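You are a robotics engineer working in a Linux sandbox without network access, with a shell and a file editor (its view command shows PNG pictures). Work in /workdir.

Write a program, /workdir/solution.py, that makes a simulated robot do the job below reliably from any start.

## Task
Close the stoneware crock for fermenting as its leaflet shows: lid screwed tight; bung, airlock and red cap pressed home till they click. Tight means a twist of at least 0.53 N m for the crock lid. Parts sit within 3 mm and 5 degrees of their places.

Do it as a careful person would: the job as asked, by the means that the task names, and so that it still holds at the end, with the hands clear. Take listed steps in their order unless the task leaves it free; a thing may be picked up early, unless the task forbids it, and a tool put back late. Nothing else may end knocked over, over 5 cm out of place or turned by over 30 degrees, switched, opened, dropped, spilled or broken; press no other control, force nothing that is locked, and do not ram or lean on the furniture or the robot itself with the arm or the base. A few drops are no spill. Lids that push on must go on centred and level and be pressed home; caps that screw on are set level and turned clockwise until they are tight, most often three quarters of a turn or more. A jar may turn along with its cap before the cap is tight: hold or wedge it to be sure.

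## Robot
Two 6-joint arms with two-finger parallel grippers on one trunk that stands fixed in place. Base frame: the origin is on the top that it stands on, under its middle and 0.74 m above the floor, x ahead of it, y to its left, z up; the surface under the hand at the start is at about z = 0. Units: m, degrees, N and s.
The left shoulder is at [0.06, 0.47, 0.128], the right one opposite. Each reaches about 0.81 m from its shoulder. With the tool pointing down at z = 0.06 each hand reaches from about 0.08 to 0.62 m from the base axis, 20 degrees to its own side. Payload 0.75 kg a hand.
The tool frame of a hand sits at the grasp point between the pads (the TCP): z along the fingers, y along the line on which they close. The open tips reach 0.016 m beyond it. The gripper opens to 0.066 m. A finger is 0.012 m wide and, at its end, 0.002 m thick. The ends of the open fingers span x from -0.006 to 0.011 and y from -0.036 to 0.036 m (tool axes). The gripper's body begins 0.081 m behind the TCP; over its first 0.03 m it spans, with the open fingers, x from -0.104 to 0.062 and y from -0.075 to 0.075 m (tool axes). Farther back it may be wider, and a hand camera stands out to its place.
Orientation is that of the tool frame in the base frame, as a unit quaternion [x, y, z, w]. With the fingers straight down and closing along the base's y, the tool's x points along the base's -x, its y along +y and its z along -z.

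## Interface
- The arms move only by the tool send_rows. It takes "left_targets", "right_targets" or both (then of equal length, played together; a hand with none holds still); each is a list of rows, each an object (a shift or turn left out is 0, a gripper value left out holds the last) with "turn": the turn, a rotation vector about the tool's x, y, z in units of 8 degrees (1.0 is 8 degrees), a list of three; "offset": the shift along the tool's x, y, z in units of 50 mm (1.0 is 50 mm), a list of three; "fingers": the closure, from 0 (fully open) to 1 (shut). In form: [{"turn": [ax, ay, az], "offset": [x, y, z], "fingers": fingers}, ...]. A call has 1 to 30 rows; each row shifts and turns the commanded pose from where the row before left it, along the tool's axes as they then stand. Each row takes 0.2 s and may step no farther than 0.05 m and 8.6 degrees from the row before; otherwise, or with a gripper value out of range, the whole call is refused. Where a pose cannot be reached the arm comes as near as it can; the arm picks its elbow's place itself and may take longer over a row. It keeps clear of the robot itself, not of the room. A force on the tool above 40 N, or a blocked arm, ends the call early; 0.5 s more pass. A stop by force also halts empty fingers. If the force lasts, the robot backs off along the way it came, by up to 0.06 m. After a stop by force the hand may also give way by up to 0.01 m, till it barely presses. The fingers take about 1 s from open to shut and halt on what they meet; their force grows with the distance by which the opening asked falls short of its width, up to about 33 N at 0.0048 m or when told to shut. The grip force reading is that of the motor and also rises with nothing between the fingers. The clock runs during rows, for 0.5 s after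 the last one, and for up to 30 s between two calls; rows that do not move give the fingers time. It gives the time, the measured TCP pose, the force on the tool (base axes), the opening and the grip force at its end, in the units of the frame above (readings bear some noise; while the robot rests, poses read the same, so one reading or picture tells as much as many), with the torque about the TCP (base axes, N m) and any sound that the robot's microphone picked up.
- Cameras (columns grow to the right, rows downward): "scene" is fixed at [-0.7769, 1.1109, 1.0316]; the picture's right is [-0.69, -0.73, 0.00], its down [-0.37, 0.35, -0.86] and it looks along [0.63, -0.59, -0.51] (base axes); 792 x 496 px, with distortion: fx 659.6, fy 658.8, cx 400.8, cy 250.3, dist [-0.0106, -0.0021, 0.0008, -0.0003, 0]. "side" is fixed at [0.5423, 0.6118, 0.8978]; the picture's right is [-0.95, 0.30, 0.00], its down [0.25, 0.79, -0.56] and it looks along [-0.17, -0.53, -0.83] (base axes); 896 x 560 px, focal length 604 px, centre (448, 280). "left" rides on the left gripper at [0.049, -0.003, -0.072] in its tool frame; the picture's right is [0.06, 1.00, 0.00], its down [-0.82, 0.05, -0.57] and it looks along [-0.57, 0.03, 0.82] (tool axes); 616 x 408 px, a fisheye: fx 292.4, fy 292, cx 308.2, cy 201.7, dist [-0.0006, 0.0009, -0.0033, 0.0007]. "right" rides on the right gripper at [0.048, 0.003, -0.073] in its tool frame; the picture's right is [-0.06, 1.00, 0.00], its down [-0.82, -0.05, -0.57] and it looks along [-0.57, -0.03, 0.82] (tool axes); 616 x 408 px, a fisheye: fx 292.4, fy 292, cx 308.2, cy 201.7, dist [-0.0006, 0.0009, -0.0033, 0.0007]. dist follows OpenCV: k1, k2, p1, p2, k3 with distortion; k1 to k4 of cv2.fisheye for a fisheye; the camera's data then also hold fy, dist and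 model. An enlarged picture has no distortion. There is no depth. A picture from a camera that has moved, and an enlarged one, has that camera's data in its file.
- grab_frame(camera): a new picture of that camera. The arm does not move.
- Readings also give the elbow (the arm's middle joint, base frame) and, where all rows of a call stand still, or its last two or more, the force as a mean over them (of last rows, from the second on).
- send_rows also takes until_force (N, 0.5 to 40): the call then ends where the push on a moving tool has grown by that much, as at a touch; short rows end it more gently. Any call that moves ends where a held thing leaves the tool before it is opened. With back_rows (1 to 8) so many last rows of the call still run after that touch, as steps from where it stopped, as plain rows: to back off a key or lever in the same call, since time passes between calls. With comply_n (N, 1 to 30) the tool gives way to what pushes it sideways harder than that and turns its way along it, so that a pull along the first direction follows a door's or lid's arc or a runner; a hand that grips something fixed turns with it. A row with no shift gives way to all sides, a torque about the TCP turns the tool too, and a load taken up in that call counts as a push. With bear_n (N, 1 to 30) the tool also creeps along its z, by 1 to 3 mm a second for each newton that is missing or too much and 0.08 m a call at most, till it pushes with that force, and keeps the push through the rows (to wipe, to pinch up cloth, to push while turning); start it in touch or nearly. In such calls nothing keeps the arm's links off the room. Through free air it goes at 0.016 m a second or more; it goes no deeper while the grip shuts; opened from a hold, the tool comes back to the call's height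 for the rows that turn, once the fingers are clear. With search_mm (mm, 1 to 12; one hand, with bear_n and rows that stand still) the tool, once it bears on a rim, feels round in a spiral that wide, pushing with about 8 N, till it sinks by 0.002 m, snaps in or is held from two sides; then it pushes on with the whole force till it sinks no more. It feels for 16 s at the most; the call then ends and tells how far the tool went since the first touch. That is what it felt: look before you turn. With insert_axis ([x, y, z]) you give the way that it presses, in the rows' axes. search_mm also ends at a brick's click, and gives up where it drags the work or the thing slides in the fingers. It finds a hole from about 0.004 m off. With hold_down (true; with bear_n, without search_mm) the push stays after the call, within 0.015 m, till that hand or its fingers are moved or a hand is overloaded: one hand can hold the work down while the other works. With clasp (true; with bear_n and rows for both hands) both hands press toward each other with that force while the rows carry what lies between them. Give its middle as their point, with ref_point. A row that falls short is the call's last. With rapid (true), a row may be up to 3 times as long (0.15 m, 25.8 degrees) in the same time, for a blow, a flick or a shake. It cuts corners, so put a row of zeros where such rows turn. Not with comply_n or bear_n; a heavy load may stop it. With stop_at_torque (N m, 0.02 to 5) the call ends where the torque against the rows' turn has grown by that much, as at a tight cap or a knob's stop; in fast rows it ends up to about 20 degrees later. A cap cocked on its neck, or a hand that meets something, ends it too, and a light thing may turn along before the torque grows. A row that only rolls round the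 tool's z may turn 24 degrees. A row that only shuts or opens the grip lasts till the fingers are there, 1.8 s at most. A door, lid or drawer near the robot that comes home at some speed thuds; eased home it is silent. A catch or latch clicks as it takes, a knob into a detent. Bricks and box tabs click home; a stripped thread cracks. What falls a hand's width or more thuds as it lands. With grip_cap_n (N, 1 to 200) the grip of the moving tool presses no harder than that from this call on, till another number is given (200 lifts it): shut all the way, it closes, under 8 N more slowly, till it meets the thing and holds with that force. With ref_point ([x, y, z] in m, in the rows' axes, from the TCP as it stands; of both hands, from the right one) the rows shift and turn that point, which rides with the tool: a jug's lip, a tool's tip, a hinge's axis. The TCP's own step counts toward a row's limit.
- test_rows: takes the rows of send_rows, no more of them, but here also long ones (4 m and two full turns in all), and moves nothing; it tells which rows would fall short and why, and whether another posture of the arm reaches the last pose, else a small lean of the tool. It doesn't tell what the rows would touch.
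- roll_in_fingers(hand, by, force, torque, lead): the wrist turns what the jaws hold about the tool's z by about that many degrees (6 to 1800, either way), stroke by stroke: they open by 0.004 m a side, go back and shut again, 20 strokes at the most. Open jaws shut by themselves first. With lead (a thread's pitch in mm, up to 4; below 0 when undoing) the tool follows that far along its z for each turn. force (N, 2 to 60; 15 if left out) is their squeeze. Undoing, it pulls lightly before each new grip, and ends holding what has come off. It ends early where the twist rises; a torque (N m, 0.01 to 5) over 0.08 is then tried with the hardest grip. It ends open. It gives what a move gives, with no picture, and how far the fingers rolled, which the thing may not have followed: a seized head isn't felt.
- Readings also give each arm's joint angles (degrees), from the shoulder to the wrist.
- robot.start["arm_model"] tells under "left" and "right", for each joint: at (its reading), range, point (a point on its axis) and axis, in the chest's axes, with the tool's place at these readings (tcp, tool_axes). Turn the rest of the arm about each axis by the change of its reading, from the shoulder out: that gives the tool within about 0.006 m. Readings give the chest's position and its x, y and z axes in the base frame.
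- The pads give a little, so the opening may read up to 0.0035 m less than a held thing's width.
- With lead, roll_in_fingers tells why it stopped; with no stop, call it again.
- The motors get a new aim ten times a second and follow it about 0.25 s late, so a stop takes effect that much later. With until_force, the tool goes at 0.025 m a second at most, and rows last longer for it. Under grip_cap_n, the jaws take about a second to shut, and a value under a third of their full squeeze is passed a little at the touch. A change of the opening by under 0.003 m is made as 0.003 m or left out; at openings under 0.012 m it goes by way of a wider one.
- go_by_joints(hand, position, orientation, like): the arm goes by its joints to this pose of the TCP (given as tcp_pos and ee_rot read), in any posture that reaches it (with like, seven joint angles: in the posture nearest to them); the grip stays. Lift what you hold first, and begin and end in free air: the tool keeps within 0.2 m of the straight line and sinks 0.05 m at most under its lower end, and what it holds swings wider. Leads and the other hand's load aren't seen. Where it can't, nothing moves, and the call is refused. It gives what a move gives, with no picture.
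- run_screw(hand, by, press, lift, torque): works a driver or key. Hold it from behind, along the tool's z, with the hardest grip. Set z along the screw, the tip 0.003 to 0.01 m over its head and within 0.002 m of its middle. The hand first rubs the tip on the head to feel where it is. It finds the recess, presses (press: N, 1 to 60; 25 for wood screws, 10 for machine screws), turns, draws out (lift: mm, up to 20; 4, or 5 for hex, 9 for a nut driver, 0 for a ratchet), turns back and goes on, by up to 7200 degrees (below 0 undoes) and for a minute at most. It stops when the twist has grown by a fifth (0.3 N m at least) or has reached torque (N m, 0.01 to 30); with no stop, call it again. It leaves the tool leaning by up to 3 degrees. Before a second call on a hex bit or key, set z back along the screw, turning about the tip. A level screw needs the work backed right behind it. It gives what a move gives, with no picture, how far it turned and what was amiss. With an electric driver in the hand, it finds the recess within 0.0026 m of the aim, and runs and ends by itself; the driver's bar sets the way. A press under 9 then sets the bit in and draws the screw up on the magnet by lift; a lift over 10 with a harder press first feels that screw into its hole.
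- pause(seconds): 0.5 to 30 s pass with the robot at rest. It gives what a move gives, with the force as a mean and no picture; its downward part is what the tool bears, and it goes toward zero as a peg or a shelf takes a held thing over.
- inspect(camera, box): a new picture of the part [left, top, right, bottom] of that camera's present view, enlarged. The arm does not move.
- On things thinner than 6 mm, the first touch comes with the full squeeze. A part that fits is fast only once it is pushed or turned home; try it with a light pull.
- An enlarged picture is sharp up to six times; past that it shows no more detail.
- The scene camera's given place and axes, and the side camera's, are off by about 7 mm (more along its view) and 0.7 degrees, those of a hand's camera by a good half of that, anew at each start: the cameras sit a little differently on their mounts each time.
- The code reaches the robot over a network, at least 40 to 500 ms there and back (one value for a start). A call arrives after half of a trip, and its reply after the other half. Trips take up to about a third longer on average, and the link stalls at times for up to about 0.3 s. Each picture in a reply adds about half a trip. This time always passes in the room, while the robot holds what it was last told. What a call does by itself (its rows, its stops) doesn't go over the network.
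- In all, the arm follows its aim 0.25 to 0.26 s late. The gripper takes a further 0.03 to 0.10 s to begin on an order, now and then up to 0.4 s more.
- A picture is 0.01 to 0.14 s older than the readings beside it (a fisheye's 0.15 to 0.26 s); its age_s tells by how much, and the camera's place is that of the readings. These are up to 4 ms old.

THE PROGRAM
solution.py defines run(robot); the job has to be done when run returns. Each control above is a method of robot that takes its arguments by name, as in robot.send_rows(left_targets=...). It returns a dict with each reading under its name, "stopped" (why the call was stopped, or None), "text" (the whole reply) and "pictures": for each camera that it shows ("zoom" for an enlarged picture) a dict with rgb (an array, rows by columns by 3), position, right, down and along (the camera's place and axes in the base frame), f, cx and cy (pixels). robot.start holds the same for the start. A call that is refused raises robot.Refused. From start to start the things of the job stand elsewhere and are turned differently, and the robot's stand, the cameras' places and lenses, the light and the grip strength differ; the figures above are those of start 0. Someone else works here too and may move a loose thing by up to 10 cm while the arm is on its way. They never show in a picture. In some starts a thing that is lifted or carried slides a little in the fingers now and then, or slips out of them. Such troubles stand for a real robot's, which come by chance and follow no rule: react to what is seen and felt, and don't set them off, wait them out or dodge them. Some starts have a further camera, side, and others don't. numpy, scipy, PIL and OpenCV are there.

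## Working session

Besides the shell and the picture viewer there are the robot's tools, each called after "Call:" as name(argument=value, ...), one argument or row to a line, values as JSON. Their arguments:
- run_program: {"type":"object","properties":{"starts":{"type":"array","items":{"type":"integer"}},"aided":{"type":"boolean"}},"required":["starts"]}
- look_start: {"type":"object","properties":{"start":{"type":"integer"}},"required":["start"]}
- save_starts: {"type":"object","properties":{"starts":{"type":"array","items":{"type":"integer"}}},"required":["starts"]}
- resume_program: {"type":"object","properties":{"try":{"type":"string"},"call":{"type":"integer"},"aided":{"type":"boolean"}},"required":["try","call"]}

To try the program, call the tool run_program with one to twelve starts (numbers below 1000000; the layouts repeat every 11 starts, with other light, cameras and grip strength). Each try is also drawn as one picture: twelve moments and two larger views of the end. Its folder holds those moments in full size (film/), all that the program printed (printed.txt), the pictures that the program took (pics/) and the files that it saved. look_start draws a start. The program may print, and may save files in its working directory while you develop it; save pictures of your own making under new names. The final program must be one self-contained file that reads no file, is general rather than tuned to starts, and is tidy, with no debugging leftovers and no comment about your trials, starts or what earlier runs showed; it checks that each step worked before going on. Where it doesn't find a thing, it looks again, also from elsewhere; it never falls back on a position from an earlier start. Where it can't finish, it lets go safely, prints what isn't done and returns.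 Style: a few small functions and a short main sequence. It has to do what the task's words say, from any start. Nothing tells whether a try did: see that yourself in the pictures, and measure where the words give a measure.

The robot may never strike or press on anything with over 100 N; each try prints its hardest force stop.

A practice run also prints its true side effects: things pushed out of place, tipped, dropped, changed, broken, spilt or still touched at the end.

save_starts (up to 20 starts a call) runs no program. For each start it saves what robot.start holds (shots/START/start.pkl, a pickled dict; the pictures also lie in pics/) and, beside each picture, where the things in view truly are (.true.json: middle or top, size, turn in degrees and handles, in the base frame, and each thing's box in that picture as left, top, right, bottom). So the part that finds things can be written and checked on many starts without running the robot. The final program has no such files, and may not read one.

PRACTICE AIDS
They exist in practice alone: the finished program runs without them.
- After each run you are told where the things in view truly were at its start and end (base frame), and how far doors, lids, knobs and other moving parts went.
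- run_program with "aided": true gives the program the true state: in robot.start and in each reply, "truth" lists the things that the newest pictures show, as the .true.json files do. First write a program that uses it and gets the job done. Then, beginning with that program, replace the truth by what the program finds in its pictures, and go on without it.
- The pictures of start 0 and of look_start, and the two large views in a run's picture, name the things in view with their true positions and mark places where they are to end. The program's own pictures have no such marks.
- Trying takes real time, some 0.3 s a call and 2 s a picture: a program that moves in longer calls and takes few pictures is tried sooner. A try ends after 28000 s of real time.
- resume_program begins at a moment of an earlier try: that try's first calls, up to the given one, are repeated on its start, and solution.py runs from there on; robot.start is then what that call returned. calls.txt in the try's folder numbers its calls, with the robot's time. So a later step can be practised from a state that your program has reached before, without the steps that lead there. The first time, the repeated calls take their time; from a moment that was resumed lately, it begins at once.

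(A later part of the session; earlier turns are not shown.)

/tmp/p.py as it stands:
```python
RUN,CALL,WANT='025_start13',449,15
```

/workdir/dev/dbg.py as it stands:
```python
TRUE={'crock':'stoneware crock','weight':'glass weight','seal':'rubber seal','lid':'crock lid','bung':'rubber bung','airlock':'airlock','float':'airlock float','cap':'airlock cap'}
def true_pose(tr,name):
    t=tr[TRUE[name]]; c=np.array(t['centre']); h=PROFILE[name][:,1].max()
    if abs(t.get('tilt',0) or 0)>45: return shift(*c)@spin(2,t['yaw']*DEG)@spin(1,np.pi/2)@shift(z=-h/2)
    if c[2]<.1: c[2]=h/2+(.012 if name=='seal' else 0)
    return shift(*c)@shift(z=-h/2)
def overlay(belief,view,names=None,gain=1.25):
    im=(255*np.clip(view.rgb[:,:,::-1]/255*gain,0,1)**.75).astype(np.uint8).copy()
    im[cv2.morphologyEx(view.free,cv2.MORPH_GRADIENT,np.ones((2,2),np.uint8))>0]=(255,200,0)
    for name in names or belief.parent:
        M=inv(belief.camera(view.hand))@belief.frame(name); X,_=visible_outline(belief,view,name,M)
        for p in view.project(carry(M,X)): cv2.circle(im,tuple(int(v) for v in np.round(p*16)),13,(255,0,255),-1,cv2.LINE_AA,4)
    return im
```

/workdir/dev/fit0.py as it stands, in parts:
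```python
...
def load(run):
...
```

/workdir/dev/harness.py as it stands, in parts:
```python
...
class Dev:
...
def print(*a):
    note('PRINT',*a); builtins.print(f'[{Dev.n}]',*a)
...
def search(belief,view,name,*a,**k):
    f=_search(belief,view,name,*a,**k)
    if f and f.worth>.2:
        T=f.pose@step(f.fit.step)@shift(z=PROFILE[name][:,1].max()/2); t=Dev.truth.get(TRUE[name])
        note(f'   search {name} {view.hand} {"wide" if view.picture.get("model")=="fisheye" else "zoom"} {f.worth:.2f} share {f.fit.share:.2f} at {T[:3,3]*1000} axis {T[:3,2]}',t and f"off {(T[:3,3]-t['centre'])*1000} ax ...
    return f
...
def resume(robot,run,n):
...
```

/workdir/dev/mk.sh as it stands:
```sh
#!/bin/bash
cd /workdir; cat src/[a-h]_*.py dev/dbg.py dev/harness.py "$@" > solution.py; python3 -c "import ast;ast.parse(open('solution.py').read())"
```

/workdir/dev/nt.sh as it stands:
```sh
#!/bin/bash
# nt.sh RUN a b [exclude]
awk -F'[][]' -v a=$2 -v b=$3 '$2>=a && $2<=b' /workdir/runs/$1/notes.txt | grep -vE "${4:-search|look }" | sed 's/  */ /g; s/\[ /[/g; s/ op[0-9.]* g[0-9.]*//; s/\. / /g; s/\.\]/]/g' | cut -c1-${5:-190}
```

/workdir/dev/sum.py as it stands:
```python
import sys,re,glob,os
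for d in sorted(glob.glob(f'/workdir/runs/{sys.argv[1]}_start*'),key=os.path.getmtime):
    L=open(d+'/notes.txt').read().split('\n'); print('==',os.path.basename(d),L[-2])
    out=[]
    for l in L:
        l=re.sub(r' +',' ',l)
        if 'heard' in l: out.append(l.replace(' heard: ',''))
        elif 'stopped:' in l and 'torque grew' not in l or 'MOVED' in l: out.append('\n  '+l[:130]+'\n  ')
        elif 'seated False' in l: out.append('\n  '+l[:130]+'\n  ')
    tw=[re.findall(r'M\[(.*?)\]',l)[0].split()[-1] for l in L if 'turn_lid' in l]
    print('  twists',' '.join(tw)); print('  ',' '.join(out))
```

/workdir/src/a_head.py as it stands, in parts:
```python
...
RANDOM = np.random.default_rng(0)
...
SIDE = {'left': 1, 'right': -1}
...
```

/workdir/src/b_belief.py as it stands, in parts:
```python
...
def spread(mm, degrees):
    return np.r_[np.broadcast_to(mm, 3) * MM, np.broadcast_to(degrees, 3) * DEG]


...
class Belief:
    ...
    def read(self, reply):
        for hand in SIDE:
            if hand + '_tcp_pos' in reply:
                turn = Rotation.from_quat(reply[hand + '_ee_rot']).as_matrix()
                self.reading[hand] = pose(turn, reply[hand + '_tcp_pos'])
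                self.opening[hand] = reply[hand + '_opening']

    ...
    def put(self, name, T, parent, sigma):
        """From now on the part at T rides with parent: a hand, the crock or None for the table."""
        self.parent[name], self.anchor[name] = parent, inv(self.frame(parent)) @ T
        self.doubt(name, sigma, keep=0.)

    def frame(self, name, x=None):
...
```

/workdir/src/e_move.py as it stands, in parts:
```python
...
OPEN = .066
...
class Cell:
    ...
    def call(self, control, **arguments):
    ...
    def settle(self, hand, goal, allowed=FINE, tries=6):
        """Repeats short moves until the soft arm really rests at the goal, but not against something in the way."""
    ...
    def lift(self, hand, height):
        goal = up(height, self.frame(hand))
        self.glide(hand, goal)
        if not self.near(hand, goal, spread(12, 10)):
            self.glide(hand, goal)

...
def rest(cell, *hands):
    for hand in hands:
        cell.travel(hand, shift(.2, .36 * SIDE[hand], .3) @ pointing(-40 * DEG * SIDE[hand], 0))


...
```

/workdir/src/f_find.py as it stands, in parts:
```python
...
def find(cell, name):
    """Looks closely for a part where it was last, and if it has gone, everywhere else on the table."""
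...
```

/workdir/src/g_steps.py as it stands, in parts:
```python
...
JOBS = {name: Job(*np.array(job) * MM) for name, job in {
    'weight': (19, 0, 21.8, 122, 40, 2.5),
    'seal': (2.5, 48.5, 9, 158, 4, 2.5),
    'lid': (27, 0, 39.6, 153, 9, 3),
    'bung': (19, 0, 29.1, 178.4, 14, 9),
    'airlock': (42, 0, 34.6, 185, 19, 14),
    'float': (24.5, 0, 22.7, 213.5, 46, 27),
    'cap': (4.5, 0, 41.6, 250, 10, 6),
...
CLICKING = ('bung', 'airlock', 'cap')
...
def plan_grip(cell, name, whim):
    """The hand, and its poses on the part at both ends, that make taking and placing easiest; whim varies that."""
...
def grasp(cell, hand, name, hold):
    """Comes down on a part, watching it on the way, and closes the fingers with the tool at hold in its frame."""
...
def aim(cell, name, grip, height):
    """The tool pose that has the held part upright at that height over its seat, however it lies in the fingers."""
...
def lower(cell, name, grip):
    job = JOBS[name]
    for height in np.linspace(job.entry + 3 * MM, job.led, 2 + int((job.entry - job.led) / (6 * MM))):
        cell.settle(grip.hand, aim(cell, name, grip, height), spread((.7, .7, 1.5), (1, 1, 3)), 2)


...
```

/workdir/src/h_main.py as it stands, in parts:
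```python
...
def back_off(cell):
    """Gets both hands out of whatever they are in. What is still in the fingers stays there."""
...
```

Call:
run_program(
  starts=[28,29,30,31,32,33,34,35,36,37,38,39],
  aided=true,
)

```text
start 28: the program ran to its end; ended at 878 s after 513 calls; force stops 0; side effects: none; picture: runs/029_start28/film.png
truly, at the start (base frame, m): stoneware crock middle [0.451, -0.081, 0.081], turned -120.0 degrees; glass weight middle [0.277, 0.1, 0.017], turned -175.0 degrees; rubber seal middle [0.342, 0.248, 0.015], turned -104.0 degrees; airlock float middle [0.154, -0.016, 0.015], turned -147.0 degrees; crock lid middle [0.507, -0.308, 0.022], turned -9.0 degrees; rubber bung middle [0.254, -0.035, 0.013], turned -173.0 degrees; airlock middle [0.273, -0.088, 0.017], turned 142.0 degrees; airlock cap middle [0.361, -0.297, 0.006], turned 63.0 degrees; airlock holder middle [0.25, -0.18, 0.013], turned -90.0 degrees; seal rest middle [0.342, 0.248, 0.006], turned -104.0 degrees; fermenting crock leaflet middle [0.571, 0.275, 0.133], turned -90.0 degrees; light switch rocker middle [0.684, 0.15, 0.453], turned to 7.0 degrees (shut -7.0, open 7.0)
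truly, at the end (base frame, m): stoneware crock middle [0.454, -0.088, 0.081], turned -127.0 degrees; glass weight middle [0.453, -0.088, 0.139], turned 148.0 degrees; rubber seal middle [0.454, -0.089, 0.161], turned -46.0 degrees; airlock float middle [0.452, -0.088, 0.228], turned 133.0 degrees; crock lid middle [0.454, -0.088, 0.17], turned -4.0 degrees; rubber bung middle [0.454, -0.088, 0.191], turned 134.0 degrees; airlock middle [0.454, -0.088, 0.222], turned -84.0 degrees; airlock cap middle [0.454, -0.088, 0.256], turned 127.0 degrees; airlock holder middle [0.249, -0.183, 0.013], turned -90.0 degrees; seal rest middle [0.344, 0.25, 0.006], turned -106.0 degrees; lemon quarter middle [0.171, -0.625, 0.019], turned -38.0 degrees; lemon quarter middle [0.074, -0.62, 0.019], turned -55.0 degrees; lemon board middle [0.12, -0.655, 0.005], turned -90.0 degrees; fermenting crock leaflet middle [0.571, 0.275, 0.133], turned -90.0 degrees; lemon quarter middle [0.163, -0.7, 0.019], turned -63.0 degrees
truly, parts that move: light switch rocker turns from -7 (shut) to 7 (open) degrees: 7 at the start, 7 to 7 on the way, 7 at the end
[74] Trouble: the weight was not seen over the crock.
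[513] The crock is closed.

start 29: the program ran to its end; ended at 841 s after 479 calls; force stops 0; side effects: none; picture: runs/029_start29/film.png
truly, at the start (base frame, m): stoneware crock middle [0.37, 0.022, 0.081], turned -89.0 degrees; glass weight middle [0.186, 0.078, 0.017], turned -121.0 degrees; rubber seal middle [0.392, 0.195, 0.015], turned -81.0 degrees; airlock float middle [0.251, 0.18, 0.015], turned 38.0 degrees; crock lid middle [0.501, -0.158, 0.022], turned -130.0 degrees; rubber bung middle [0.169, -0.048, 0.013], turned -60.0 degrees; airlock middle [0.166, -0.149, 0.017], turned 79.0 degrees; airlock cap middle [0.378, -0.326, 0.006], turned -150.0 degrees; seal rest middle [0.392, 0.195, 0.006], turned -81.0 degrees; airlock holder middle [0.256, -0.147, 0.013], turned -95.0 degrees; fermenting crock leaflet middle [0.587, 0.287, 0.133], turned -90.0 degrees; light switch rocker middle [0.684, 0.15, 0.453], turned to 7.0 degrees (shut -7.0, open 7.0)
truly, at the end (base frame, m): stoneware crock middle [0.37, 0.023, 0.081], turned -89.0 degrees; glass weight middle [0.371, 0.023, 0.139], turned -111.0 degrees; rubber seal middle [0.371, 0.023, 0.161], turned -88.0 degrees; airlock float middle [0.37, 0.021, 0.228], turned -11.0 degrees; crock lid middle [0.37, 0.023, 0.17], turned -92.0 degrees; rubber bung middle [0.37, 0.023, 0.191], turned -60.0 degrees; airlock middle [0.37, 0.023, 0.222], turned 49.0 degrees; airlock cap middle [0.37, 0.023, 0.256], turned -51.0 degrees; airlock holder middle [0.256, -0.147, 0.013], turned -95.0 degrees; lemon quarter middle [0.171, -0.625, 0.019], turned -38.0 degrees; seal rest middle [0.389, 0.197, 0.006], turned -80.0 degrees; lemon quarter middle [0.074, -0.62, 0.019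], turned -55.0 degrees; lemon board middle [0.12, -0.655, 0.005], turned -90.0 degrees; lemon quarter middle [0.163, -0.7, 0.019], turned -63.0 degrees; fermenting crock leaflet middle [0.587, 0.287, 0.133], turned -90.0 degrees
truly, parts that move: light switch rocker turns from -7 (shut) to 7 (open) degrees: 7 at the start, 7 to 7 on the way, 7 at the end
[134] Trouble: the lid is not where it was.
[479] The crock is closed.

start 30: the program ran to its end; ended at 765 s after 459 calls; force stops 0; side effects: none; picture: runs/029_start30/film.png
truly, at the start (base frame, m): stoneware crock middle [0.312, 0.045, 0.081], turned -92.0 degrees; glass weight middle [0.249, 0.194, 0.017], turned -98.0 degrees; rubber seal middle [0.388, 0.24, 0.015], turned -104.0 degrees; airlock float middle [0.158, 0.14, 0.015], turned 23.0 degrees; crock lid middle [0.378, -0.191, 0.022], turned -152.0 degrees; rubber bung middle [0.176, -0.17, 0.013], turned -153.0 degrees; airlock middle [0.17, -0.086, 0.017], turned -18.0 degrees; airlock cap middle [0.193, -0.333, 0.006], turned -103.0 degrees; airlock holder middle [0.25, -0.18, 0.013], turned -90.0 degrees; seal rest middle [0.388, 0.24, 0.006], turned -104.0 degrees; fermenting crock leaflet middle [0.582, 0.296, 0.133], turned -91.0 degrees; light switch rocker middle [0.684, 0.15, 0.453], turned to 7.0 degrees (shut -7.0, open 7.0)
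truly, at the end (base frame, m): stoneware crock middle [0.312, 0.046, 0.081], turned -92.0 degrees; glass weight middle [0.311, 0.045, 0.139], turned -138.0 degrees; rubber seal middle [0.313, 0.047, 0.161], turned -114.0 degrees; airlock float middle [0.311, 0.045, 0.228], turned 57.0 degrees; crock lid middle [0.312, 0.046, 0.17], turned 179.0 degrees; rubber bung middle [0.312, 0.046, 0.191], turned -133.0 degrees; airlock middle [0.312, 0.046, 0.222], turned -145.0 degrees; airlock cap middle [0.312, 0.046, 0.256], turned 177.0 degrees; airlock holder middle [0.25, -0.18, 0.013], turned -90.0 degrees; seal rest middle [0.386, 0.241, 0.006], turned -102.0 degrees; lemon quarter middle [0.171, -0.625, 0.019], turned -38.0 degrees; lemon quarter middle [0.074, -0.62, 0.019], turned -55.0 degrees; lemon board middle [0.12, -0.655, 0.005], turned -90.0 degrees; lemon quarter middle [0.163, -0.7, 0.019], turned -63.0 degrees; fermenting crock leaflet middle [0.582, 0.296, 0.133], turned -91.0 degrees
truly, parts that move: light switch rocker turns from -7 (shut) to 7 (open) degrees: 7 at the start, 7 to 7 on the way, 7 at the end
[459] The crock is closed.

start 31: the program ran to its end; ended at 743 s after 436 calls; force stops 0; side effects: none; picture: runs/029_start31/film.png
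truly, at the start (base frame, m): stoneware crock middle [0.232, 0.015, 0.081], turned -129.0 degrees; glass weight middle [0.436, -0.053, 0.017], turned -178.0 degrees; rubber seal middle [0.311, 0.266, 0.015], turned -108.0 degrees; airlock float middle [0.097, 0.231, 0.015], turned 149.0 degrees; crock lid middle [0.419, -0.212, 0.022], turned 167.0 degrees; rubber bung middle [0.312, -0.322, 0.013], turned -120.0 degrees; airlock middle [0.238, -0.319, 0.017], turned 7.0 degrees; airlock cap middle [0.402, -0.362, 0.006], turned -1.0 degrees; airlock holder middle [0.25, -0.18, 0.013], turned -90.0 degrees; seal rest middle [0.311, 0.266, 0.006], turned -108.0 degrees; fermenting crock leaflet middle [0.582, 0.296, 0.133], turned -91.0 degrees
truly, at the end (base frame, m): stoneware crock middle [0.232, 0.015, 0.081], turned -129.0 degrees; glass weight middle [0.231, 0.016, 0.139], turned -158.0 degrees; rubber seal middle [0.231, 0.015, 0.161], turned -134.0 degrees; airlock float middle [0.232, 0.015, 0.228], turned 110.0 degrees; crock lid middle [0.232, 0.015, 0.17], turned -171.0 degrees; rubber bung middle [0.232, 0.015, 0.191], turned -50.0 degrees; airlock middle [0.232, 0.015, 0.222], turned -91.0 degrees; airlock cap middle [0.232, 0.015, 0.256], turned 3.0 degrees; seal rest middle [0.311, 0.267, 0.006], turned -108.0 degrees; airlock holder middle [0.25, -0.18, 0.013], turned -90.0 degrees; lemon quarter middle [0.171, -0.625, 0.019], turned -38.0 degrees; lemon quarter middle [0.074, -0.62, 0.019], turned -55.0 degrees; lemon board middle [0.12, -0.655, 0.005], turned -90.0 degrees; lemon quarter middle [0.163, -0.7, 0.019], turned -63.0 degrees; fermenting crock leaflet middle [0.582, 0.296, 0.133], turned -91.0 degrees
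truly, parts that move: light switch rocker turns from -7 (shut) to 7 (open) degrees: 7 at the start, 7 to 7 on the way, 7 at the end
[436] The crock is closed.

start 32: the program ran to its end; ended at 799 s after 448 calls; force stops 0; side effects: none; picture: runs/029_start32/film.png
truly, at the start (base frame, m): stoneware crock middle [0.184, -0.008, 0.081], turned -86.0 degrees; glass weight middle [0.398, -0.048, 0.017], turned -52.0 degrees; rubber seal middle [0.392, 0.105, 0.015], turned -73.0 degrees; airlock float middle [0.179, 0.212, 0.015], turned 168.0 degrees; crock lid middle [0.49, -0.223, 0.022], turned 12.0 degrees; rubber bung middle [0.328, -0.141, 0.013], turned -147.0 degrees; airlock middle [0.343, -0.244, 0.017], turned 180.0 degrees; airlock cap middle [0.198, -0.357, 0.006], turned -18.0 degrees; seal rest middle [0.392, 0.105, 0.006], turned -73.0 degrees; airlock holder middle [0.25, -0.18, 0.013], turned -90.0 degrees; fermenting crock leaflet middle [0.585, 0.264, 0.133], turned -89.0 degrees; light switch rocker middle [0.683, 0.15, 0.453], turned to 7.0 degrees (shut -7.0, open 7.0)
truly, at the end (base frame, m): stoneware crock middle [0.184, -0.008, 0.081], turned -86.0 degrees; glass weight middle [0.184, -0.008, 0.139], turned -22.0 degrees; rubber seal middle [0.186, -0.008, 0.161], turned -107.0 degrees; airlock float middle [0.185, -0.007, 0.228], turned 120.0 degrees; crock lid middle [0.184, -0.008, 0.17], turned 32.0 degrees; rubber bung middle [0.184, -0.008, 0.191], turned -128.0 degrees; airlock middle [0.184, -0.008, 0.222], turned -29.0 degrees; airlock cap middle [0.184, -0.008, 0.256], turned 162.0 degrees; airlock holder middle [0.25, -0.18, 0.013], turned -90.0 degrees; lemon quarter middle [0.171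, -0.625, 0.019], turned -38.0 degrees; lemon quarter middle [0.074, -0.62, 0.019], turned -55.0 degrees; lemon board middle [0.12, -0.655, 0.005], turned -90.0 degrees; seal rest middle [0.39, 0.109, 0.006], turned -74.0 degrees; lemon quarter middle [0.164, -0.7, 0.019], turned -63.0 degrees; fermenting crock leaflet middle [0.585, 0.264, 0.133], turned -89.0 degrees
truly, parts that move: light switch rocker turns from -7 (shut) to 7 (open) degrees: 7 at the start, 7 to 7 on the way, 7 at the end
[448] The crock is closed.

start 33: the program ran to its end; ended at 917 s after 548 calls; force stops 0; side effects: none; picture: runs/029_start33/film.png
truly, at the start (base frame, m): stoneware crock middle [0.383, -0.006, 0.081], turned 117.0 degrees; glass weight middle [0.312, 0.204, 0.017], turned -52.0 degrees; rubber seal middle [0.443, 0.199, 0.015], turned -86.0 degrees; airlock float middle [0.135, 0.081, 0.015], turned -169.0 degrees; crock lid middle [0.497, -0.24, 0.022], turned -92.0 degrees; rubber bung middle [0.376, -0.419, 0.013], turned -7.0 degrees; airlock middle [0.168, -0.018, 0.017], turned 145.0 degrees; airlock cap middle [0.275, -0.345, 0.006], turned 10.0 degrees; airlock holder middle [0.3, -0.23, 0.013], turned -90.0 degrees; seal rest middle [0.443, 0.199, 0.006], turned -86.0 degrees; fermenting crock leaflet middle [0.633, 0.254, 0.133], turned -88.0 degrees
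truly, at the end (base frame, m): stoneware crock middle [0.382, -0.007, 0.081], turned 118.0 degrees; glass weight middle [0.382, -0.007, 0.139], turned -107.0 degrees; rubber seal middle [0.382, -0.007, 0.161], turned -133.0 degrees; airlock float middle [0.384, -0.005, 0.228], turned 121.0 degrees; crock lid middle [0.382, -0.007, 0.17], turned -48.0 degrees; rubber bung middle [0.382, -0.007, 0.191], turned 80.0 degrees; airlock middle [0.382, -0.007, 0.222], turned -179.0 degrees; airlock cap middle [0.382, -0.007, 0.256], turned 103.0 degrees; airlock holder middle [0.301, -0.229, 0.013], turned -90.0 degrees; seal rest middle [0.437, 0.203, 0.006], turned -82.0 degrees; lemon quarter middle [0.221, -0.675, 0.019], turned -38.0 degrees; lemon quarter middle [0.124, -0.67, 0.019], turned -55.0 degrees
truly, parts that move: light switch rocker turns from -7 (shut) to 7 (open) degrees: 7 at the start, 7 to 7 on the way, 7 at the end
[57] Trouble: stopped in row 6 (left hand): the held thing left the tool; the commanded pose is now the measured one.
[548] The crock is closed.

start 34: the program ran to its end; ended at 942 s after 524 calls; force stops 0; side effects: none; picture: runs/029_start34/film.png
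truly, at the start (base frame, m): stoneware crock middle [0.272, 0.029, 0.081], turned 16.0 degrees; glass weight middle [0.244, 0.189, 0.017], turned -93.0 degrees; rubber seal middle [0.382, 0.207, 0.015], turned -103.0 degrees; airlock float middle [0.131, 0.2, 0.015], turned -128.0 degrees; crock lid middle [0.557, -0.197, 0.022], turned -55.0 degrees; rubber bung middle [0.391, -0.359, 0.013], turned 110.0 degrees; airlock middle [0.122, -0.214, 0.017], turned -32.0 degrees; airlock cap middle [0.23, -0.314, 0.006], turned -22.0 degrees; airlock holder middle [0.25, -0.18, 0.013], turned -90.0 degrees; seal rest middle [0.382, 0.207, 0.006], turned -103.0 degrees; fermenting crock leaflet middle [0.579, 0.286, 0.133], turned -92.0 degrees; light switch rocker middle [0.684, 0.15, 0.453], turned to 7.0 degrees (shut -7.0, open 7.0)
truly, at the end (base frame, m): stoneware crock middle [0.272, 0.029, 0.081], turned 16.0 degrees; glass weight middle [0.271, 0.03, 0.139], turned -123.0 degrees; rubber seal middle [0.272, 0.029, 0.161], turned -132.0 degrees; airlock float middle [0.271, 0.029, 0.228], turned -146.0 degrees; crock lid middle [0.272, 0.029, 0.17], turned -22.0 degrees; rubber bung middle [0.272, 0.029, 0.191], turned -168.0 degrees; airlock middle [0.272, 0.029, 0.222], turned -90.0 degrees; airlock cap middle [0.272, 0.029, 0.256], turned -71.0 degrees; airlock holder middle [0.25, -0.18, 0.013], turned -90.0 degrees; seal rest middle [0.383, 0.208, 0.006], turned -102.0 degrees; lemon quarter middle [0.171, -0.625, 0.019], turned -38.0 degrees; lemon quarter middle [0.074, -0.62, 0.019], turned -55.0 degrees; lemon board middle [0.12, -0.655, 0.005], turned -90.0 degrees; lemon quarter middle [0.163, -0.7, 0.019], turned -63.0 degrees; fermenting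 crock leaflet middle [0.579, 0.286, 0.133], turned -92.0 degrees
truly, parts that move: light switch rocker turns from -7 (shut) to 7 (open) degrees: 7 at the start, 7 to 7 on the way, 7 at the end
[58] Trouble: stopped in row 5 (left hand): the held thing left the tool; the commanded pose is now the measured one.
[169] Trouble: the lid is not where it was.
[195] Trouble: stopped in row 5 (right hand): the held thing left the tool; the commanded pose is now the measured one.
[524] The crock is closed.

start 35: the program ran to its end; ended at 771 s after 458 calls; force stops 0; side effects: none; picture: runs/029_start35/film.png
truly, at the start (base frame, m): stoneware crock middle [0.316, 0.052, 0.081], turned -101.0 degrees; glass weight middle [0.133, -0.003, 0.017], turned -94.0 degrees; rubber seal middle [0.392, 0.226, 0.015], turned -95.0 degrees; airlock float middle [0.269, 0.236, 0.015], turned 114.0 degrees; crock lid middle [0.492, -0.2, 0.022], turned 113.0 degrees; rubber bung middle [0.203, -0.095, 0.013], turned -107.0 degrees; airlock middle [0.378, -0.389, 0.017], turned -93.0 degrees; airlock cap middle [0.19, -0.307, 0.006], turned 90.0 degrees; airlock holder middle [0.25, -0.18, 0.013], turned -90.0 degrees; seal rest middle [0.392, 0.226, 0.006], turned -95.0 degrees; fermenting crock leaflet middle [0.578, 0.346, 0.133], turned -90.0 degrees; light switch rocker middle [0.683, 0.15, 0.453], turned to 7.0 degrees (shut -7.0, open 7.0)
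truly, at the end (base frame, m): stoneware crock middle [0.316, 0.052, 0.081], turned -101.0 degrees; glass weight middle [0.316, 0.052, 0.139], turned -94.0 degrees; rubber seal middle [0.317, 0.053, 0.161], turned -110.0 degrees; airlock float middle [0.318, 0.052, 0.228], turned 78.0 degrees; crock lid middle [0.316, 0.052, 0.17], turned 167.0 degrees; rubber bung middle [0.316, 0.052, 0.191], turned -89.0 degrees; airlock middle [0.316, 0.052, 0.222], turned -139.0 degrees; airlock cap middle [0.316, 0.052, 0.256], turned -178.0 degrees; airlock holder middle [0.25, -0.18, 0.013], turned -90.0 degrees; seal rest middle [0.388, 0.228, 0.006], turned -98.0 degrees; lemon quarter middle [0.171, -0.625, 0.019], turned -38.0 degrees; lemon quarter middle [0.074, -0.62, 0.019], turned -55.0 degrees; lemon board middle [0.12, -0.655, 0.005], turned -90.0 degrees; fermenting crock leaflet middle [0.578, 0.346, 0.133], turned -90.0 degrees; lemon quarter middle [0.164, -0.7, 0.019], turned -63.0 degrees
truly, parts that move: light switch rocker turns from -7 (shut) to 7 (open) degrees: 7 at the start, 7 to 7 on the way, 7 at the end
[347] Trouble: the float is not where it was.
[458] The crock is closed.

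start 36: the program ran to its end; ended at 826 s after 503 calls; force stops 0; side effects: none; picture: runs/029_start36/film.png
truly, at the start (base frame, m): stoneware crock middle [0.254, 0.018, 0.081], turned -85.0 degrees; glass weight middle [0.221, 0.182, 0.017], turned 149.0 degrees; rubber seal middle [0.441, 0.191, 0.015], turned -75.0 degrees; airlock float middle [0.49, 0.36, 0.015], turned 79.0 degrees; crock lid middle [0.567, -0.033, 0.022], turned 74.0 degrees; rubber bung middle [0.442, -0.283, 0.013], turned 144.0 degrees; airlock middle [0.446, -0.174, 0.017], turned -106.0 degrees; airlock cap middle [0.343, -0.358, 0.006], turned -125.0 degrees; airlock holder middle [0.3, -0.18, 0.013], turned -90.0 degrees; seal rest middle [0.441, 0.191, 0.006], turned -75.0 degrees; fermenting crock leaflet middle [0.634, 0.293, 0.133], turned -90.0 degrees; light switch rocker middle [0.734, 0.15, 0.453], turned to 7.0 degrees (shut -7.0, open 7.0)
truly, at the end (base frame, m): stoneware crock middle [0.254, 0.018, 0.081], turned -85.0 degrees; glass weight middle [0.254, 0.018, 0.139], turned 105.0 degrees; rubber seal middle [0.255, 0.018, 0.161], turned -114.0 degrees; airlock float middle [0.255, 0.019, 0.228], turned 44.0 degrees; crock lid middle [0.254, 0.018, 0.17], turned 62.0 degrees; rubber bung middle [0.254, 0.018, 0.191], turned -142.0 degrees; airlock middle [0.254, 0.018, 0.222], turned -141.0 degrees; airlock cap middle [0.254, 0.018, 0.256], turned -24.0 degrees; airlock holder middle [0.3, -0.18, 0.013], turned -90.0 degrees; lemon quarter middle [0.221, -0.625, 0.019], turned -38.0 degrees; lemon quarter middle [0.124, -0.62, 0.019], turned -55.0 degrees; seal rest middle [0.438, 0.193, 0.006], turned -75.0 degrees; lemon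 board middle [0.17, -0.655, 0.005], turned -90.0 degrees; lemon quarter middle [0.213, -0.7, 0.019], turned -63.0 degrees
truly, parts that move: light switch rocker turns from -7 (shut) to 7 (open) degrees: 7 at the start, 7 to 7 on the way, 7 at the end
[315] Trouble: the airlock is not where it was.
[503] The crock is closed.

start 37: the program ran to its end; ended at 918 s after 514 calls; force stops 2, the hardest at 52 N; side effects: none; picture: runs/029_start37/film.png
truly, at the start (base frame, m): stoneware crock middle [0.252, -0.05, 0.081], turned -180.0 degrees; glass weight middle [0.233, 0.141, 0.017], turned -95.0 degrees; rubber seal middle [0.396, 0.204, 0.015], turned -80.0 degrees; airlock float middle [0.14, 0.241, 0.015], turned 164.0 degrees; crock lid middle [0.437, -0.11, 0.022], turned -88.0 degrees; rubber bung middle [0.424, 0.08, 0.013], turned 82.0 degrees; airlock middle [0.236, -0.183, 0.017], turned 99.0 degrees; airlock cap middle [0.371, -0.387, 0.006], turned -104.0 degrees; airlock holder middle [0.3, -0.23, 0.013], turned -90.0 degrees; seal rest middle [0.396, 0.204, 0.006], turned -80.0 degrees; fermenting crock leaflet middle [0.629, 0.24, 0.133], turned -90.0 degrees
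truly, at the end (base frame, m): stoneware crock middle [0.237, -0.058, 0.081], turned -169.0 degrees; glass weight middle [0.241, -0.058, 0.139], turned -59.0 degrees; rubber seal middle [0.237, -0.057, 0.161], turned -119.0 degrees; airlock float middle [0.236, -0.06, 0.228], turned -134.0 degrees; crock lid middle [0.237, -0.058, 0.17], turned -68.0 degrees; rubber bung middle [0.237, -0.058, 0.191], turned 53.0 degrees; airlock middle [0.237, -0.058, 0.222], turned -139.0 degrees; airlock cap middle [0.237, -0.058, 0.256], turned -26.0 degrees; airlock holder middle [0.3, -0.23, 0.013], turned -90.0 degrees; seal rest middle [0.396, 0.204, 0.006], turned -80.0 degrees; lemon quarter middle [0.221, -0.675, 0.019], turned -38.0 degrees; lemon quarter middle [0.124, -0.67, 0.019], turned -55.0 degrees
truly, parts that move: light switch rocker turns from -7 (shut) to 7 (open) degrees: 7 at the start, 7 to 7 on the way, 7 at the end
[45] Trouble: the weight is not where it was.
[218] Trouble: the lid is not where it was.
[344] Trouble: stopped in row 7 (right hand): the held thing left the tool; the commanded pose is now the measured one.
[357] Trouble: stopped in row 10 (left hand): the force on the tool passed its limit at 52 N (the readings are from after the stop); the commanded pose is now the measured one.
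[359] Trouble: stopped in row 6 (left hand): the force on the tool passed its limit at 40 N (the readings are from after the stop); the commanded pose is now the measured one.
[514] The crock is closed.

start 38: the program ran to its end; ended at 816 s after 516 calls; force stops 0; side effects: none; picture: runs/029_start38/film.png
truly, at the start (base frame, m): stoneware crock middle [0.414, 0.009, 0.081], turned -106.0 degrees; glass weight middle [0.245, 0.245, 0.017], turned -83.0 degrees; rubber seal middle [0.43, 0.213, 0.015], turned -82.0 degrees; airlock float middle [0.251, 0.126, 0.015], turned 88.0 degrees; crock lid middle [0.443, -0.179, 0.022], turned 78.0 degrees; rubber bung middle [0.219, -0.034, 0.013], turned 118.0 degrees; airlock middle [0.23, -0.389, 0.017], turned -36.0 degrees; airlock cap middle [0.55, -0.31, 0.006], turned 176.0 degrees; airlock holder middle [0.3, -0.23, 0.013], turned -90.0 degrees; seal rest middle [0.43, 0.213, 0.006], turned -82.0 degrees; fermenting crock leaflet middle [0.634, 0.279, 0.133], turned -89.0 degrees
truly, at the end (base frame, m): stoneware crock middle [0.413, 0.01, 0.081], turned -107.0 degrees; glass weight middle [0.414, 0.009, 0.139], turned -33.0 degrees; rubber seal middle [0.413, 0.011, 0.161], turned -57.0 degrees; airlock float middle [0.413, 0.009, 0.228], turned 102.0 degrees; crock lid middle [0.413, 0.01, 0.17], turned 108.0 degrees; rubber bung middle [0.413, 0.01, 0.191], turned 100.0 degrees; airlock middle [0.413, 0.01, 0.222], turned -141.0 degrees; airlock cap middle [0.413, 0.01, 0.256], turned 164.0 degrees; airlock holder middle [0.3, -0.23, 0.013], turned -90.0 degrees; seal rest middle [0.428, 0.214, 0.006], turned -82.0 degrees; lemon quarter middle [0.221, -0.675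, 0.019], turned -38.0 degrees; lemon quarter middle [0.124, -0.67, 0.019], turned -55.0 degrees
truly, parts that move: light switch rocker turns from -7 (shut) to 7 (open) degrees: 7 at the start, 7 to 7 on the way, 7 at the end
[516] The crock is closed.

start 39: the program ran to its end; ended at 1065 s after 512 calls; force stops 0; side effects: none; picture: runs/029_start39/film.png
truly, at the start (base frame, m): stoneware crock middle [0.451, -0.081, 0.081], turned -120.0 degrees; glass weight middle [0.277, 0.1, 0.017], turned -175.0 degrees; rubber seal middle [0.342, 0.248, 0.015], turned -104.0 degrees; airlock float middle [0.154, -0.016, 0.015], turned -147.0 degrees; crock lid middle [0.507, -0.308, 0.022], turned -9.0 degrees; rubber bung middle [0.254, -0.035, 0.013], turned -173.0 degrees; airlock middle [0.273, -0.088, 0.017], turned 142.0 degrees; airlock cap middle [0.362, -0.297, 0.006], turned 63.0 degrees; airlock holder middle [0.25, -0.18, 0.013], turned -90.0 degrees; seal rest middle [0.342, 0.248, 0.006], turned -104.0 degrees; fermenting crock leaflet middle [0.571, 0.275, 0.133], turned -90.0 degrees; light switch rocker middle [0.683, 0.15, 0.453], turned to 7.0 degrees (shut -7.0, open 7.0)
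truly, at the end (base frame, m): stoneware crock middle [0.451, -0.082, 0.081], turned -120.0 degrees; glass weight middle [0.451, -0.082, 0.139], turned 156.0 degrees; rubber seal middle [0.451, -0.082, 0.161], turned -40.0 degrees; airlock float middle [0.45, -0.081, 0.228], turned 137.0 degrees; crock lid middle [0.451, -0.082, 0.17], turned 2.0 degrees; rubber bung middle [0.451, -0.082, 0.191], turned 133.0 degrees; airlock middle [0.451, -0.082, 0.222], turned -87.0 degrees; airlock cap middle [0.451, -0.082, 0.256], turned 21.0 degrees; airlock holder middle [0.25, -0.181, 0.013], turned -90.0 degrees; seal rest middle [0.343, 0.251, 0.006], turned -107.0 degrees; lemon quarter middle [0.171, -0.625, 0.019], turned -38.0 degrees; lemon quarter middle [0.074, -0.62, 0.019], turned -55.0 degrees; lemon board middle [0.12, -0.655, 0.005], turned -90.0 degrees; fermenting crock leaflet middle [0.571, 0.275, 0.133], turned -90.0 degrees; lemon quarter middle [0.164, -0.7, 0.019], turned -63.0 degrees
truly, parts that move: light switch rocker turns from -7 (shut) to 7 (open) degrees: 7 at the start, 7 to 7 on the way, 7 at the end
[67] Trouble: the weight was not seen over the crock.
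[512] The crock is closed.
```

```bash
cd /workdir; sed -i "s/ or 'MOVED' in l: / or 'MOVED' in l and 'seal' not in l: /; s/out.append('\\\\n  '+l\[:130\]+'\\\\n  ')/out.append('| '+l[:100]+' |')/g" dev/sum.py; python3 dev/sum.py 029
```

```text
== 029_start31 real 1132 s, cpu 60 s
  twists 15. 15. -54. 27. 66. 71. 76.
   [277]snap [321]snap [433]snap
== 029_start30 real 1176 s, cpu 62 s
  twists 20. 22. 60. -36. 11. 65. 95.
   [301]snap [346]snap [456]snap
== 029_start35 real 1156 s, cpu 62 s
  twists 18. 18. -39. 39. 69. 73. 77.
   [283]snap [329]snap | [345] MOVED float [0.269, 0.236, 0.015] -> [0.209, 0.232, 0.015] tilt 0 | | [346] MOVED float [0.209, 0.232, 0.015] -> [0.192, 0.231, 0.015] tilt 0 | [455]snap
== 029_start32 real 1202 s, cpu 57 s
  twists 14. 17. -11. 2. 15. 29. 36. 63. 62. 64. 65. 68. 71. 52. 89.
   [281]snap [330]snap [445]snap
== 029_start38 real 1259 s, cpu 66 s
  twists 16. 17. 19. 19. 20. 13. -53. 39. 51. 63. 85.
   | [314] MOVED bung [0.219, -0.034, 0.013] -> [0.221, -0.038, 0.014] tilt 4 | [343]snap [394]snap [513]snap
== 029_start36 real 1306 s, cpu 64 s
  twists 14. 17. -15. 43. 71. 71. 55. 64. 37. 41. 43. 50. 62. 65. 62. 42. 33. 18. 20.
   [297]snap | [313] MOVED airlock [0.446, -0.174, 0.017] -> [0.402, -0.24, 0.018] tilt 90 | | [314] MOVED airlock [0.402, -0.24, 0.018] -> [0.395, -0.249, 0.018] tilt 90 | [363]snap [418]pop [480]snap [497]snap
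== 029_start29 real 1245 s, cpu 57 s
  twists 26. 23. 21. 20. -57. 36. 84. 107.
   | [131] MOVED lid [0.501, -0.158, 0.022] -> [0.53, -0.218, 0.022] tilt 0 | | [132] MOVED lid [0.53, -0.218, 0.022] -> [0.543, -0.243, 0.022] tilt 0 | [316]snap [362]snap [476]snap
== 029_start37 real 1373 s, cpu 69 s
  twists 12. 13. -24. 30. 56. 59. 74. 79.
   | [43] MOVED weight [0.233, 0.141, 0.017] -> [0.184, 0.165, 0.017] tilt 0 | [318]snap | [344] stopped: stopped in row 7 (right hand): the held thing left the tool; the commanded pose is no | | [357] MOVED crock [0.252, -0.05, 0.081] -> [0.229, -0.093, 0.098] tilt 30 | | [357] MOVED airlock [0.201, -0.159, 0.018] -> [0.194, -0.162, 0.017] tilt 90 | | [357] stopped: stopped in row 10 (left hand): the force on the tool passed its limit at 52 N (the re | | [359] MOVED crock [0.229, -0.093, 0.098] -> [0.222, -0.093, 0.097] tilt 24 | | [359] MOVED airlock [0.194, -0.162, 0.017] -> [0.19, -0.171, 0.017] tilt 91 | | [359] stopped: stopped in row 6 (left hand): the force on the tool passed its limit at 40 N (the rea | | [360] MOVED crock [0.222, -0.093, 0.097] -> [0.239, -0.058, 0.082] tilt 1 | [399]snap [511]snap
== 029_start28 real 1320 s, cpu 59 s
  twists 28. 25. 26. 13. 24. 26. -28. 39. 55. 78.
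   | [235] MOVED crock [0.451, -0.082, 0.081] -> [0.453, -0.086, 0.081] tilt 0 | [353]snap [401]snap [510]snap
== 029_start33 real 1348 s, cpu 65 s
  twists 21. 19. 16. 15. 23. 19. -65. 26. 67. 85.
   | [57] stopped: stopped in row 6 (left hand): the held thing left the tool; the commanded pose is now  | [381]snap [426]snap [545]snap
== 029_start34 real 1407 s, cpu 69 s
  twists 20. 26. 22. -53. 9. 47. 59. 75.
   | [58] stopped: stopped in row 5 (left hand): the held thing left the tool; the commanded pose is now  | | [166] MOVED lid [0.557, -0.197, 0.022] -> [0.538, -0.252, 0.022] tilt 0 | | [195] stopped: stopped in row 5 (right hand): the held thing left the tool; the commanded pose is no | [362]snap [408]snap [521]snap
== 029_start39 real 1501 s, cpu 60 s
  twists 24. 21. 22. 26. 27. 22. -45. 35. 97. 101.
   [353]snap [401]snap [509]snap
```

```bash
cd /workdir; dev/nt.sh 029_start37 208 219 'xxx' 150; echo; dev/nt.sh 029_start37 340 362 'xxx' 170; sed -n 344,358p runs/029_start37/calls.txt | tr '\n' ';'; python3 - <<'EOF'
import pickle,numpy as np
np.set_printoptions(suppress=True,precision=0,linewidth=160)
log=pickle.load(open('/workdir/runs/029_start37/log.pkl','rb'))
for i in range(354,360):
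    c,kw,r=log[i]; print(i,c,[ (k,len(v)) for k,v in kw.items() if 'targets' in k],np.array(r['left_tcp_pos'])*1000,np.array(r['left_joint angles']),r['left_wrist_force'])
EOF
```

```text
[208] push 18 off[0.2 -0.1 -0.2 0 -0 -0 ] F[1.4 -2.6 13.1] M[27 20 3] c[252,-50,81]t0
[209] turn_lid 129 False lid[0 0 173] t0 y173 crock[252 -50 81] t0 y-180 F[1.4 1.9 15.7] M[8 27 12]
[210] relax [0.2 2.7 1 -0.2 -0.2 0.7] F[-1.8 -2.8 -5.2] M[32 -19 10] c[252,-50,81]t0
[212] let_go lid[0 0 173] t0 y172 crock[252 -50 81] t0 y-180 F[-1.1 -2.5 -5.7] M[16 -15 3]
[215] look right bung:0.89 lid:0.57
[218] look right zoom bung:0.90 airlock:0.62 lid!:0.49
[218] PRINT Trouble: the lid is not where it was.

[343] grasp airlock miss[0.3 0.2 -0.1 0.5 -0.2 0.4] F[-2.3 -5.8 0 ] M[21 -3 4]
[344] stopped: stopped in row 7 (right hand): the held thing left the tool; the commanded pose is now the measured one
[344] PRINT Trouble: stopped in row 7 (right hand): the held thing left the tool; the commanded pose is now the measured one.
[352] search airlock right wide 0.47 share 0.56 at [199.3 -157.2 14.8] axis [-0.2 1 -0 ] off [-1.7 1.8 -3.2] axis.true -0.0
[353] search airlock right zoom 0.50 share 0.60 at [199.2 -158 17.4] axis [-0.2 1 -0 ] off [-1.8 1 -0.6] axis.true -0.0
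[354] plan_grip ===== airlock left tilt 45 worth -2.34
[357] MOVED crock [0.252, -0.05, 0.081] -> [0.229, -0.093, 0.098] tilt 30
[357] MOVED airlock [0.201, -0.159, 0.018] -> [0.194, -0.162, 0.017] tilt 90
[357] stopped: stopped in row 10 (left hand): the force on the tool passed its limit at 52 N (the readings are from after the stop); the commanded pose is now the measure
[357] PRINT Trouble: stopped in row 10 (left hand): the force on the tool passed its limit at 52 N (the readings are from after the stop); the commanded pose is now the m
[359] MOVED crock [0.229, -0.093, 0.098] -> [0.222, -0.093, 0.097] tilt 24
[359] MOVED airlock [0.194, -0.162, 0.017] -> [0.19, -0.171, 0.017] tilt 91
[359] stopped: stopped in row 6 (left hand): the force on the tool passed its limit at 40 N (the readings are from after the stop); the commanded pose is now the measured
[359] PRINT Trouble: stopped in row 6 (left hand): the force on the tool passed its limit at 40 N (the readings are from after the stop); the commanded pose is now the me
[360] MOVED crock [0.222, -0.093, 0.097] -> [0.239, -0.058, 0.082] tilt 1
344 601.1 s send_rows;345 602.4 s send_rows;346 603.6 s send_rows;347 605.5 s send_rows;348 612.0 s send_rows;349 613.8 s send_rows;350 617.1 s send_rows;351 618.5 s pause;352 618.6 s grab_frame;353 619.9 s inspect;354 624.1 s send_rows;355 625.9 s send_rows;356 632.6 s send_rows;357 635.1 s send_rows;358 636.4 s send_rows;354 send_rows [('right_targets', 13)] [199. 370. 303.] [ 37. -33.   0. 106.  -1. 108.  -1.] [1.1, -0.5, 0.0]
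355 send_rows [('left_targets', 2)] [199. 370. 303.] [ 37. -33.   0. 106.  -1. 108.  -1.] [-0.2, -0.4, 0.4]
356 send_rows [('left_targets', 30)] [309.  10. 210.] [ 62.  13.   0.  81.  -2.  57. 144.] [-0.2, 1.5, 2.1]
357 send_rows [('left_targets', 12)] [ 244. -106.  195.] [ 72.  21.   0.  80.   2.  31. 166.] [0.1, 2.9, -1.9]
358 send_rows [('left_targets', 2)] [ 247. -106.  196.] [ 72.  21.   0.  80.   2.  31. 166.] [2.3, -0.1, -0.4]
359 send_rows [('left_targets', 6)] [250. -97. 202.] [ 71.  22.   0.  75.   1.  41. 165.] [2.6, -3.9, 3.8]
```

```bash
cd /workdir; dev/nt.sh 029_start36 404 420 'search|look' 170; grep -n "plan_grip ===== weight" runs/029_start30/notes.txt; cat > dev/e16.py <<'EOF'
def drop(cell,name,height):
    grip=plan_grip(cell,name,.1); grasp(cell,grip.hand,name,grip.take); h=grip.hand
    cell.belief.put(name,cell.frame(name),h,spread(1,1)); cell.lift(h,height-.012)
    R=cell.frame(h)[:3,:3]; v=R.T@np.r_[RANDOM.normal(0,.003,2),.009]/.05; f=1-(JOBS[name].width+.012)/OPEN
    cell.robot.send_rows(**{h+'_targets':[{'offset':list(v),'fingers':f},{'offset':list(v)},{'offset':list(v)},{'offset':list(v)}]}); Dev.n+=1; Dev.log.append(Dev.log[-1])
    cell.call('pause',seconds=3); cell.belief.put(name,grip.origin,None,spread((20,20,1),1)); rest(cell,h)
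    cell.call('grab_frame',camera='scene'); t=Dev.truth[TRUE[name]]
    builtins.print(Dev.n,name,height,'moved',(np.array(t['centre'])-grip.origin[:3,3])*1000,'tilt',t['tilt'],t['foot_top_z'])
    return t
def main(robot):
    cell=resume(robot,RUN,CALL); rest(cell,*SIDE)
    for name in ('bung','float','cap','seal'):
        for height in HEIGHTS:
            try:
                find(cell,name); t=drop(cell,name,height)
            except Trouble as e: builtins.print(name,e); back_off(cell); break
            if t['tilt']>15: break
EOF
echo "RUN,CALL,HEIGHTS='029_start30',34,(.035,.04,.05,.06,.08)" > /tmp/p.py; dev/mk.sh dev/e16.py /tmp/p.py; sed -n 28,40p runs/029_start30/calls.txt | tr '\n' ';'
```

```text
[407] align bel[0.5 1.7 282.5] tilt[-0.8 1.3] | true float[-1 0 283] t1 y53 F[-3.5 8.7 -6.2] M[-15 -6 -4]
[417] lower bel[1.3 2 252.5] tilt[0.5 0.1] | true float[0 0 253] t1 y48 F[5.3 -10.6 5.8] M[17 7 -3]
[418] heard: pop
[419] let_go float[1 1 229] t0 y44 crock[254 18 81] t0 y-85 F[-5.2 10.1 -9.6] M[-11 2 -1]
27:[43] plan_grip ===== weight left tilt 5 worth 1.04
28 53.1 s send_rows;29 54.2 s pause;30 54.3 s grab_frame;31 58.5 s send_rows;32 59.6 s pause;33 59.6 s grab_frame;34 62.9 s send_rows;35 64.0 s pause;36 64.1 s grab_frame;37 64.9 s inspect;38 66.9 s send_rows;39 70.1 s send_rows;40 71.2 s pause;
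```

```bash
cd /workdir; python3 - <<'EOF'
import pickle,numpy as np,glob,re
for d in sorted(glob.glob('runs/02[589]_start*')):
    L=open(d+'/notes.txt').read().split('\n')
    g=lambda k:[l for l in L if re.search(k,l)][-1]
    lo=g(r'lower.*true float'); le=g(r'let_go float'); se=g(r'seated.*true float'); pl=g(r'===== float')
    log=pickle.load(open(d+'/log.pkl','rb')); T={}
    for c,kw,r in log: T.update({x['name']:x for x in r.get('truth',[])})
    f=lambda s:' '.join(s.split()).replace('. ',' ').replace('[ ','[').replace('.]',']')
    print(d[5:],f(pl.split('float')[1])[:13],f(lo.split('lower')[1].split(' y')[0]),'>',f(le.split('float')[1].split(' y')[0]),'seen',f(se.split('bel')[1].split('tilt')[0]),'end',np.round((np.array(T['airlock float']['centre'])-T['airlock']['centre'])[:2]*1000),T['airlock float']['tilt'])
EOF
```

```text
025_start11 right tilt 30 bel[1.4 1.4 255.8] tilt[2.1 1.8] | true float[0 2 257] t2 > [1 2 228] t0 seen [1.8 1.7 227.7] end [1. 3.] 0
025_start12 left tilt 15  bel[-0.2 -1 255.1] tilt[-0.2 -0.7] | true float[0 -1 256] t1 > [1 -1 228] t0 seen [1.3 1.2 225.4] end [ 0. -1.] 0
025_start13 left tilt 15  bel[0.2 -0.2 257.1] tilt[0.6 -0.4] | true float[-1 -1 258] t1 > [-1 -1 228] t0 seen [-0 -0.9 227.1] end [ 0. -1.] 0
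025_start14 left tilt 20  bel[1.7 0.5 253.9] tilt[-0.1 -0.6] | true float[0 0 254] t0 > [0 0 228] t0 seen [2.1 2.4 226.5] end [ 0. -1.] 0
025_start16 right tilt 40 bel[-0.4 0.7 256.4] tilt[0.5 0.5] | true float[-1 0 257] t1 > [-1 0 228] t0 seen [-0.4 -0 227.3] end [0. 0.] 0
025_start17 right tilt 30 bel[-0.4 -0.7 256.2] tilt[0.6 0.2] | true float[-1 0 257] t1 > [-1 0 228] t0 seen [1.4 -1.9 226.3] end [-1.  0.] 0
028_start18 right tilt 40 bel[0.1 0.5 257 ] tilt[1.4 1.9] | true float[0 -1 257] t3 > [0 0 228] t0 seen [0.8 0.1 227.6] end [0. 0.] 0
028_start19 left tilt 15  bel[-0.4 0.2 254.6] tilt[-0.1 0.5] | true float[-1 0 255] t0 > [-1 -1 228] t0 seen [-0.5 -0.9 227.5] end [-1. -1.] 0
028_start20 left tilt 15  bel[0.2 -0.2 254.4] tilt[0.3 -0.9] | true float[1 1 255] t1 > [0 1 228] t0 seen [0.1 -0.5 225.9] end [0. 1.] 0
028_start21 left tilt 15  bel[-0.2 1 255.1] tilt[0.5 -0.3] | true float[0 1 255] t1 > [1 1 228] t0 seen [2.4 3.2 225.3] end [1. 1.] 0
028_start26 left tilt 30  bel[0.7 -0.1 255.3] tilt[0.2 -0.8] | true float[1 0 255] t1 > [0 0 228] t0 seen [0.3 -0 227.8] end [0. 0.] 0
028_start27 right tilt 40 bel[1.3 0.4 254.3] tilt[1.2 1.6] | true float[2 1 255] t2 > [2 1 228] t0 seen [2.2 0.9 227.4] end [2. 1.] 0
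029_start28 right tilt 30 bel[-0.3 0.5 256 ] tilt[-0.4 -0.1] | true float[-2 1 257] t1 > [-2 0 228] t0 seen [0.8 -1.1 226.2] end [-2.  0.] 0
029_start29 left tilt 30  bel[1.6 -0.8 255.5] tilt[1.4 -1.7] | true float[1 -1 256] t1 > [0 -2 228] t0 seen [-0.4 -1.2 227.6] end [ 0. -2.] 0
029_start30 left tilt 15  bel[-1.3 0.5 254 ] tilt[0.4 -0.1] | true float[-1 -1 255] t1 > [-1 -1 228] t0 seen [-1.9 0.6 228 ] end [-1. -1.] 0
029_start31 left tilt 15  bel[-0.7 0.3 256.7] tilt[-0.3 -0.5] | true float[0 0 257] t1 > [0 0 228] t0 seen [-0.7 0.2 227.5] end [0. 0.] 0
029_start32 left tilt 15  bel[1.5 0.1 255.7] tilt[-0.5 -0.1] | true float[2 0 257] t1 > [1 1 228] t0 seen [3.6 3 224.8] end [1. 1.] 0
029_start33 right tilt 35 bel[2 1.4 257.6] tilt[1.8 1.8] | true float[2 1 258] t2 > [2 2 228] t0 seen [2.5 1.6 227.7] end [2. 2.] 0
029_start34 left tilt 15  bel[-0.2 -0.3 254.2] tilt[-0.6 -0.3] | true float[-1 0 255] t1 > [-1 0 228] t0 seen [-1.1 -0.7 227.5] end [-1.  0.] 0
029_start35 left tilt 15  bel[0.4 0.3 253.2] tilt[0.5 0.1] | true float[1 0 254] t1 > [2 0 228] t0 seen [1.4 -0 227.4] end [2. 0.] 0
029_start36 left tilt 20  bel[1.3 2 252.5] tilt[0.5 0.1] | true float[0 0 253] t1 > [1 1 229] t0 seen [2.2 1.9 227.3] end [1. 1.] 0
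029_start37 left tilt 30  bel[-0.8 -0.2 253.6] tilt[0.4 -0.7] | true float[-1 -1 254] t1 > [-1 -2 228] t0 seen [-0.3 -2.3 226.4] end [-1. -2.] 0
029_start38 right tilt 40 bel[-1 0.4 250.7] tilt[0.5 0.7] | true float[0 0 252] t1 > [0 -1 228] t0 seen [-0.3 -0.6 227 ] end [ 0. -1.] 0
029_start39 right tilt 30 bel[-0 -0.5 255.1] tilt[0.7 0.1] | true float[-1 1 255] t1 > [-1 1 228] t0 seen [2 -2.3 225.7] end [-1.  1.] 0
```

```bash
cd /workdir; python3 - <<'EOF'
p='src/g_steps.py'; s=open(p).read()
s=s.replace("'float': (24.5, 0, 22.7, 213.5, 46, 27)","'float': (24.5, 0, 22.7, 213.5, 46, 31)")
s=s.replace('''        cell.settle(grip.hand, aim(cell, name, grip, height), spread((.7, .7, 1.5), (1, 1, 3)), 2)
''','''        guided = height < job.entry and name in ('lid', *CLICKING)
        cell.settle(grip.hand, aim(cell, name, grip, height), spread((.7, .7, 1.5), (1, 1, 3)), 2 if guided else 4)
''')
open(p,'w').write(s)
EOF
echo "RUN,CALL,HEIGHTS='029_start30',38,(.035,.04,.05,.06,.08)" > /tmp/p.py; dev/mk.sh dev/e16.py /tmp/p.py
```

```text
(no output)
```

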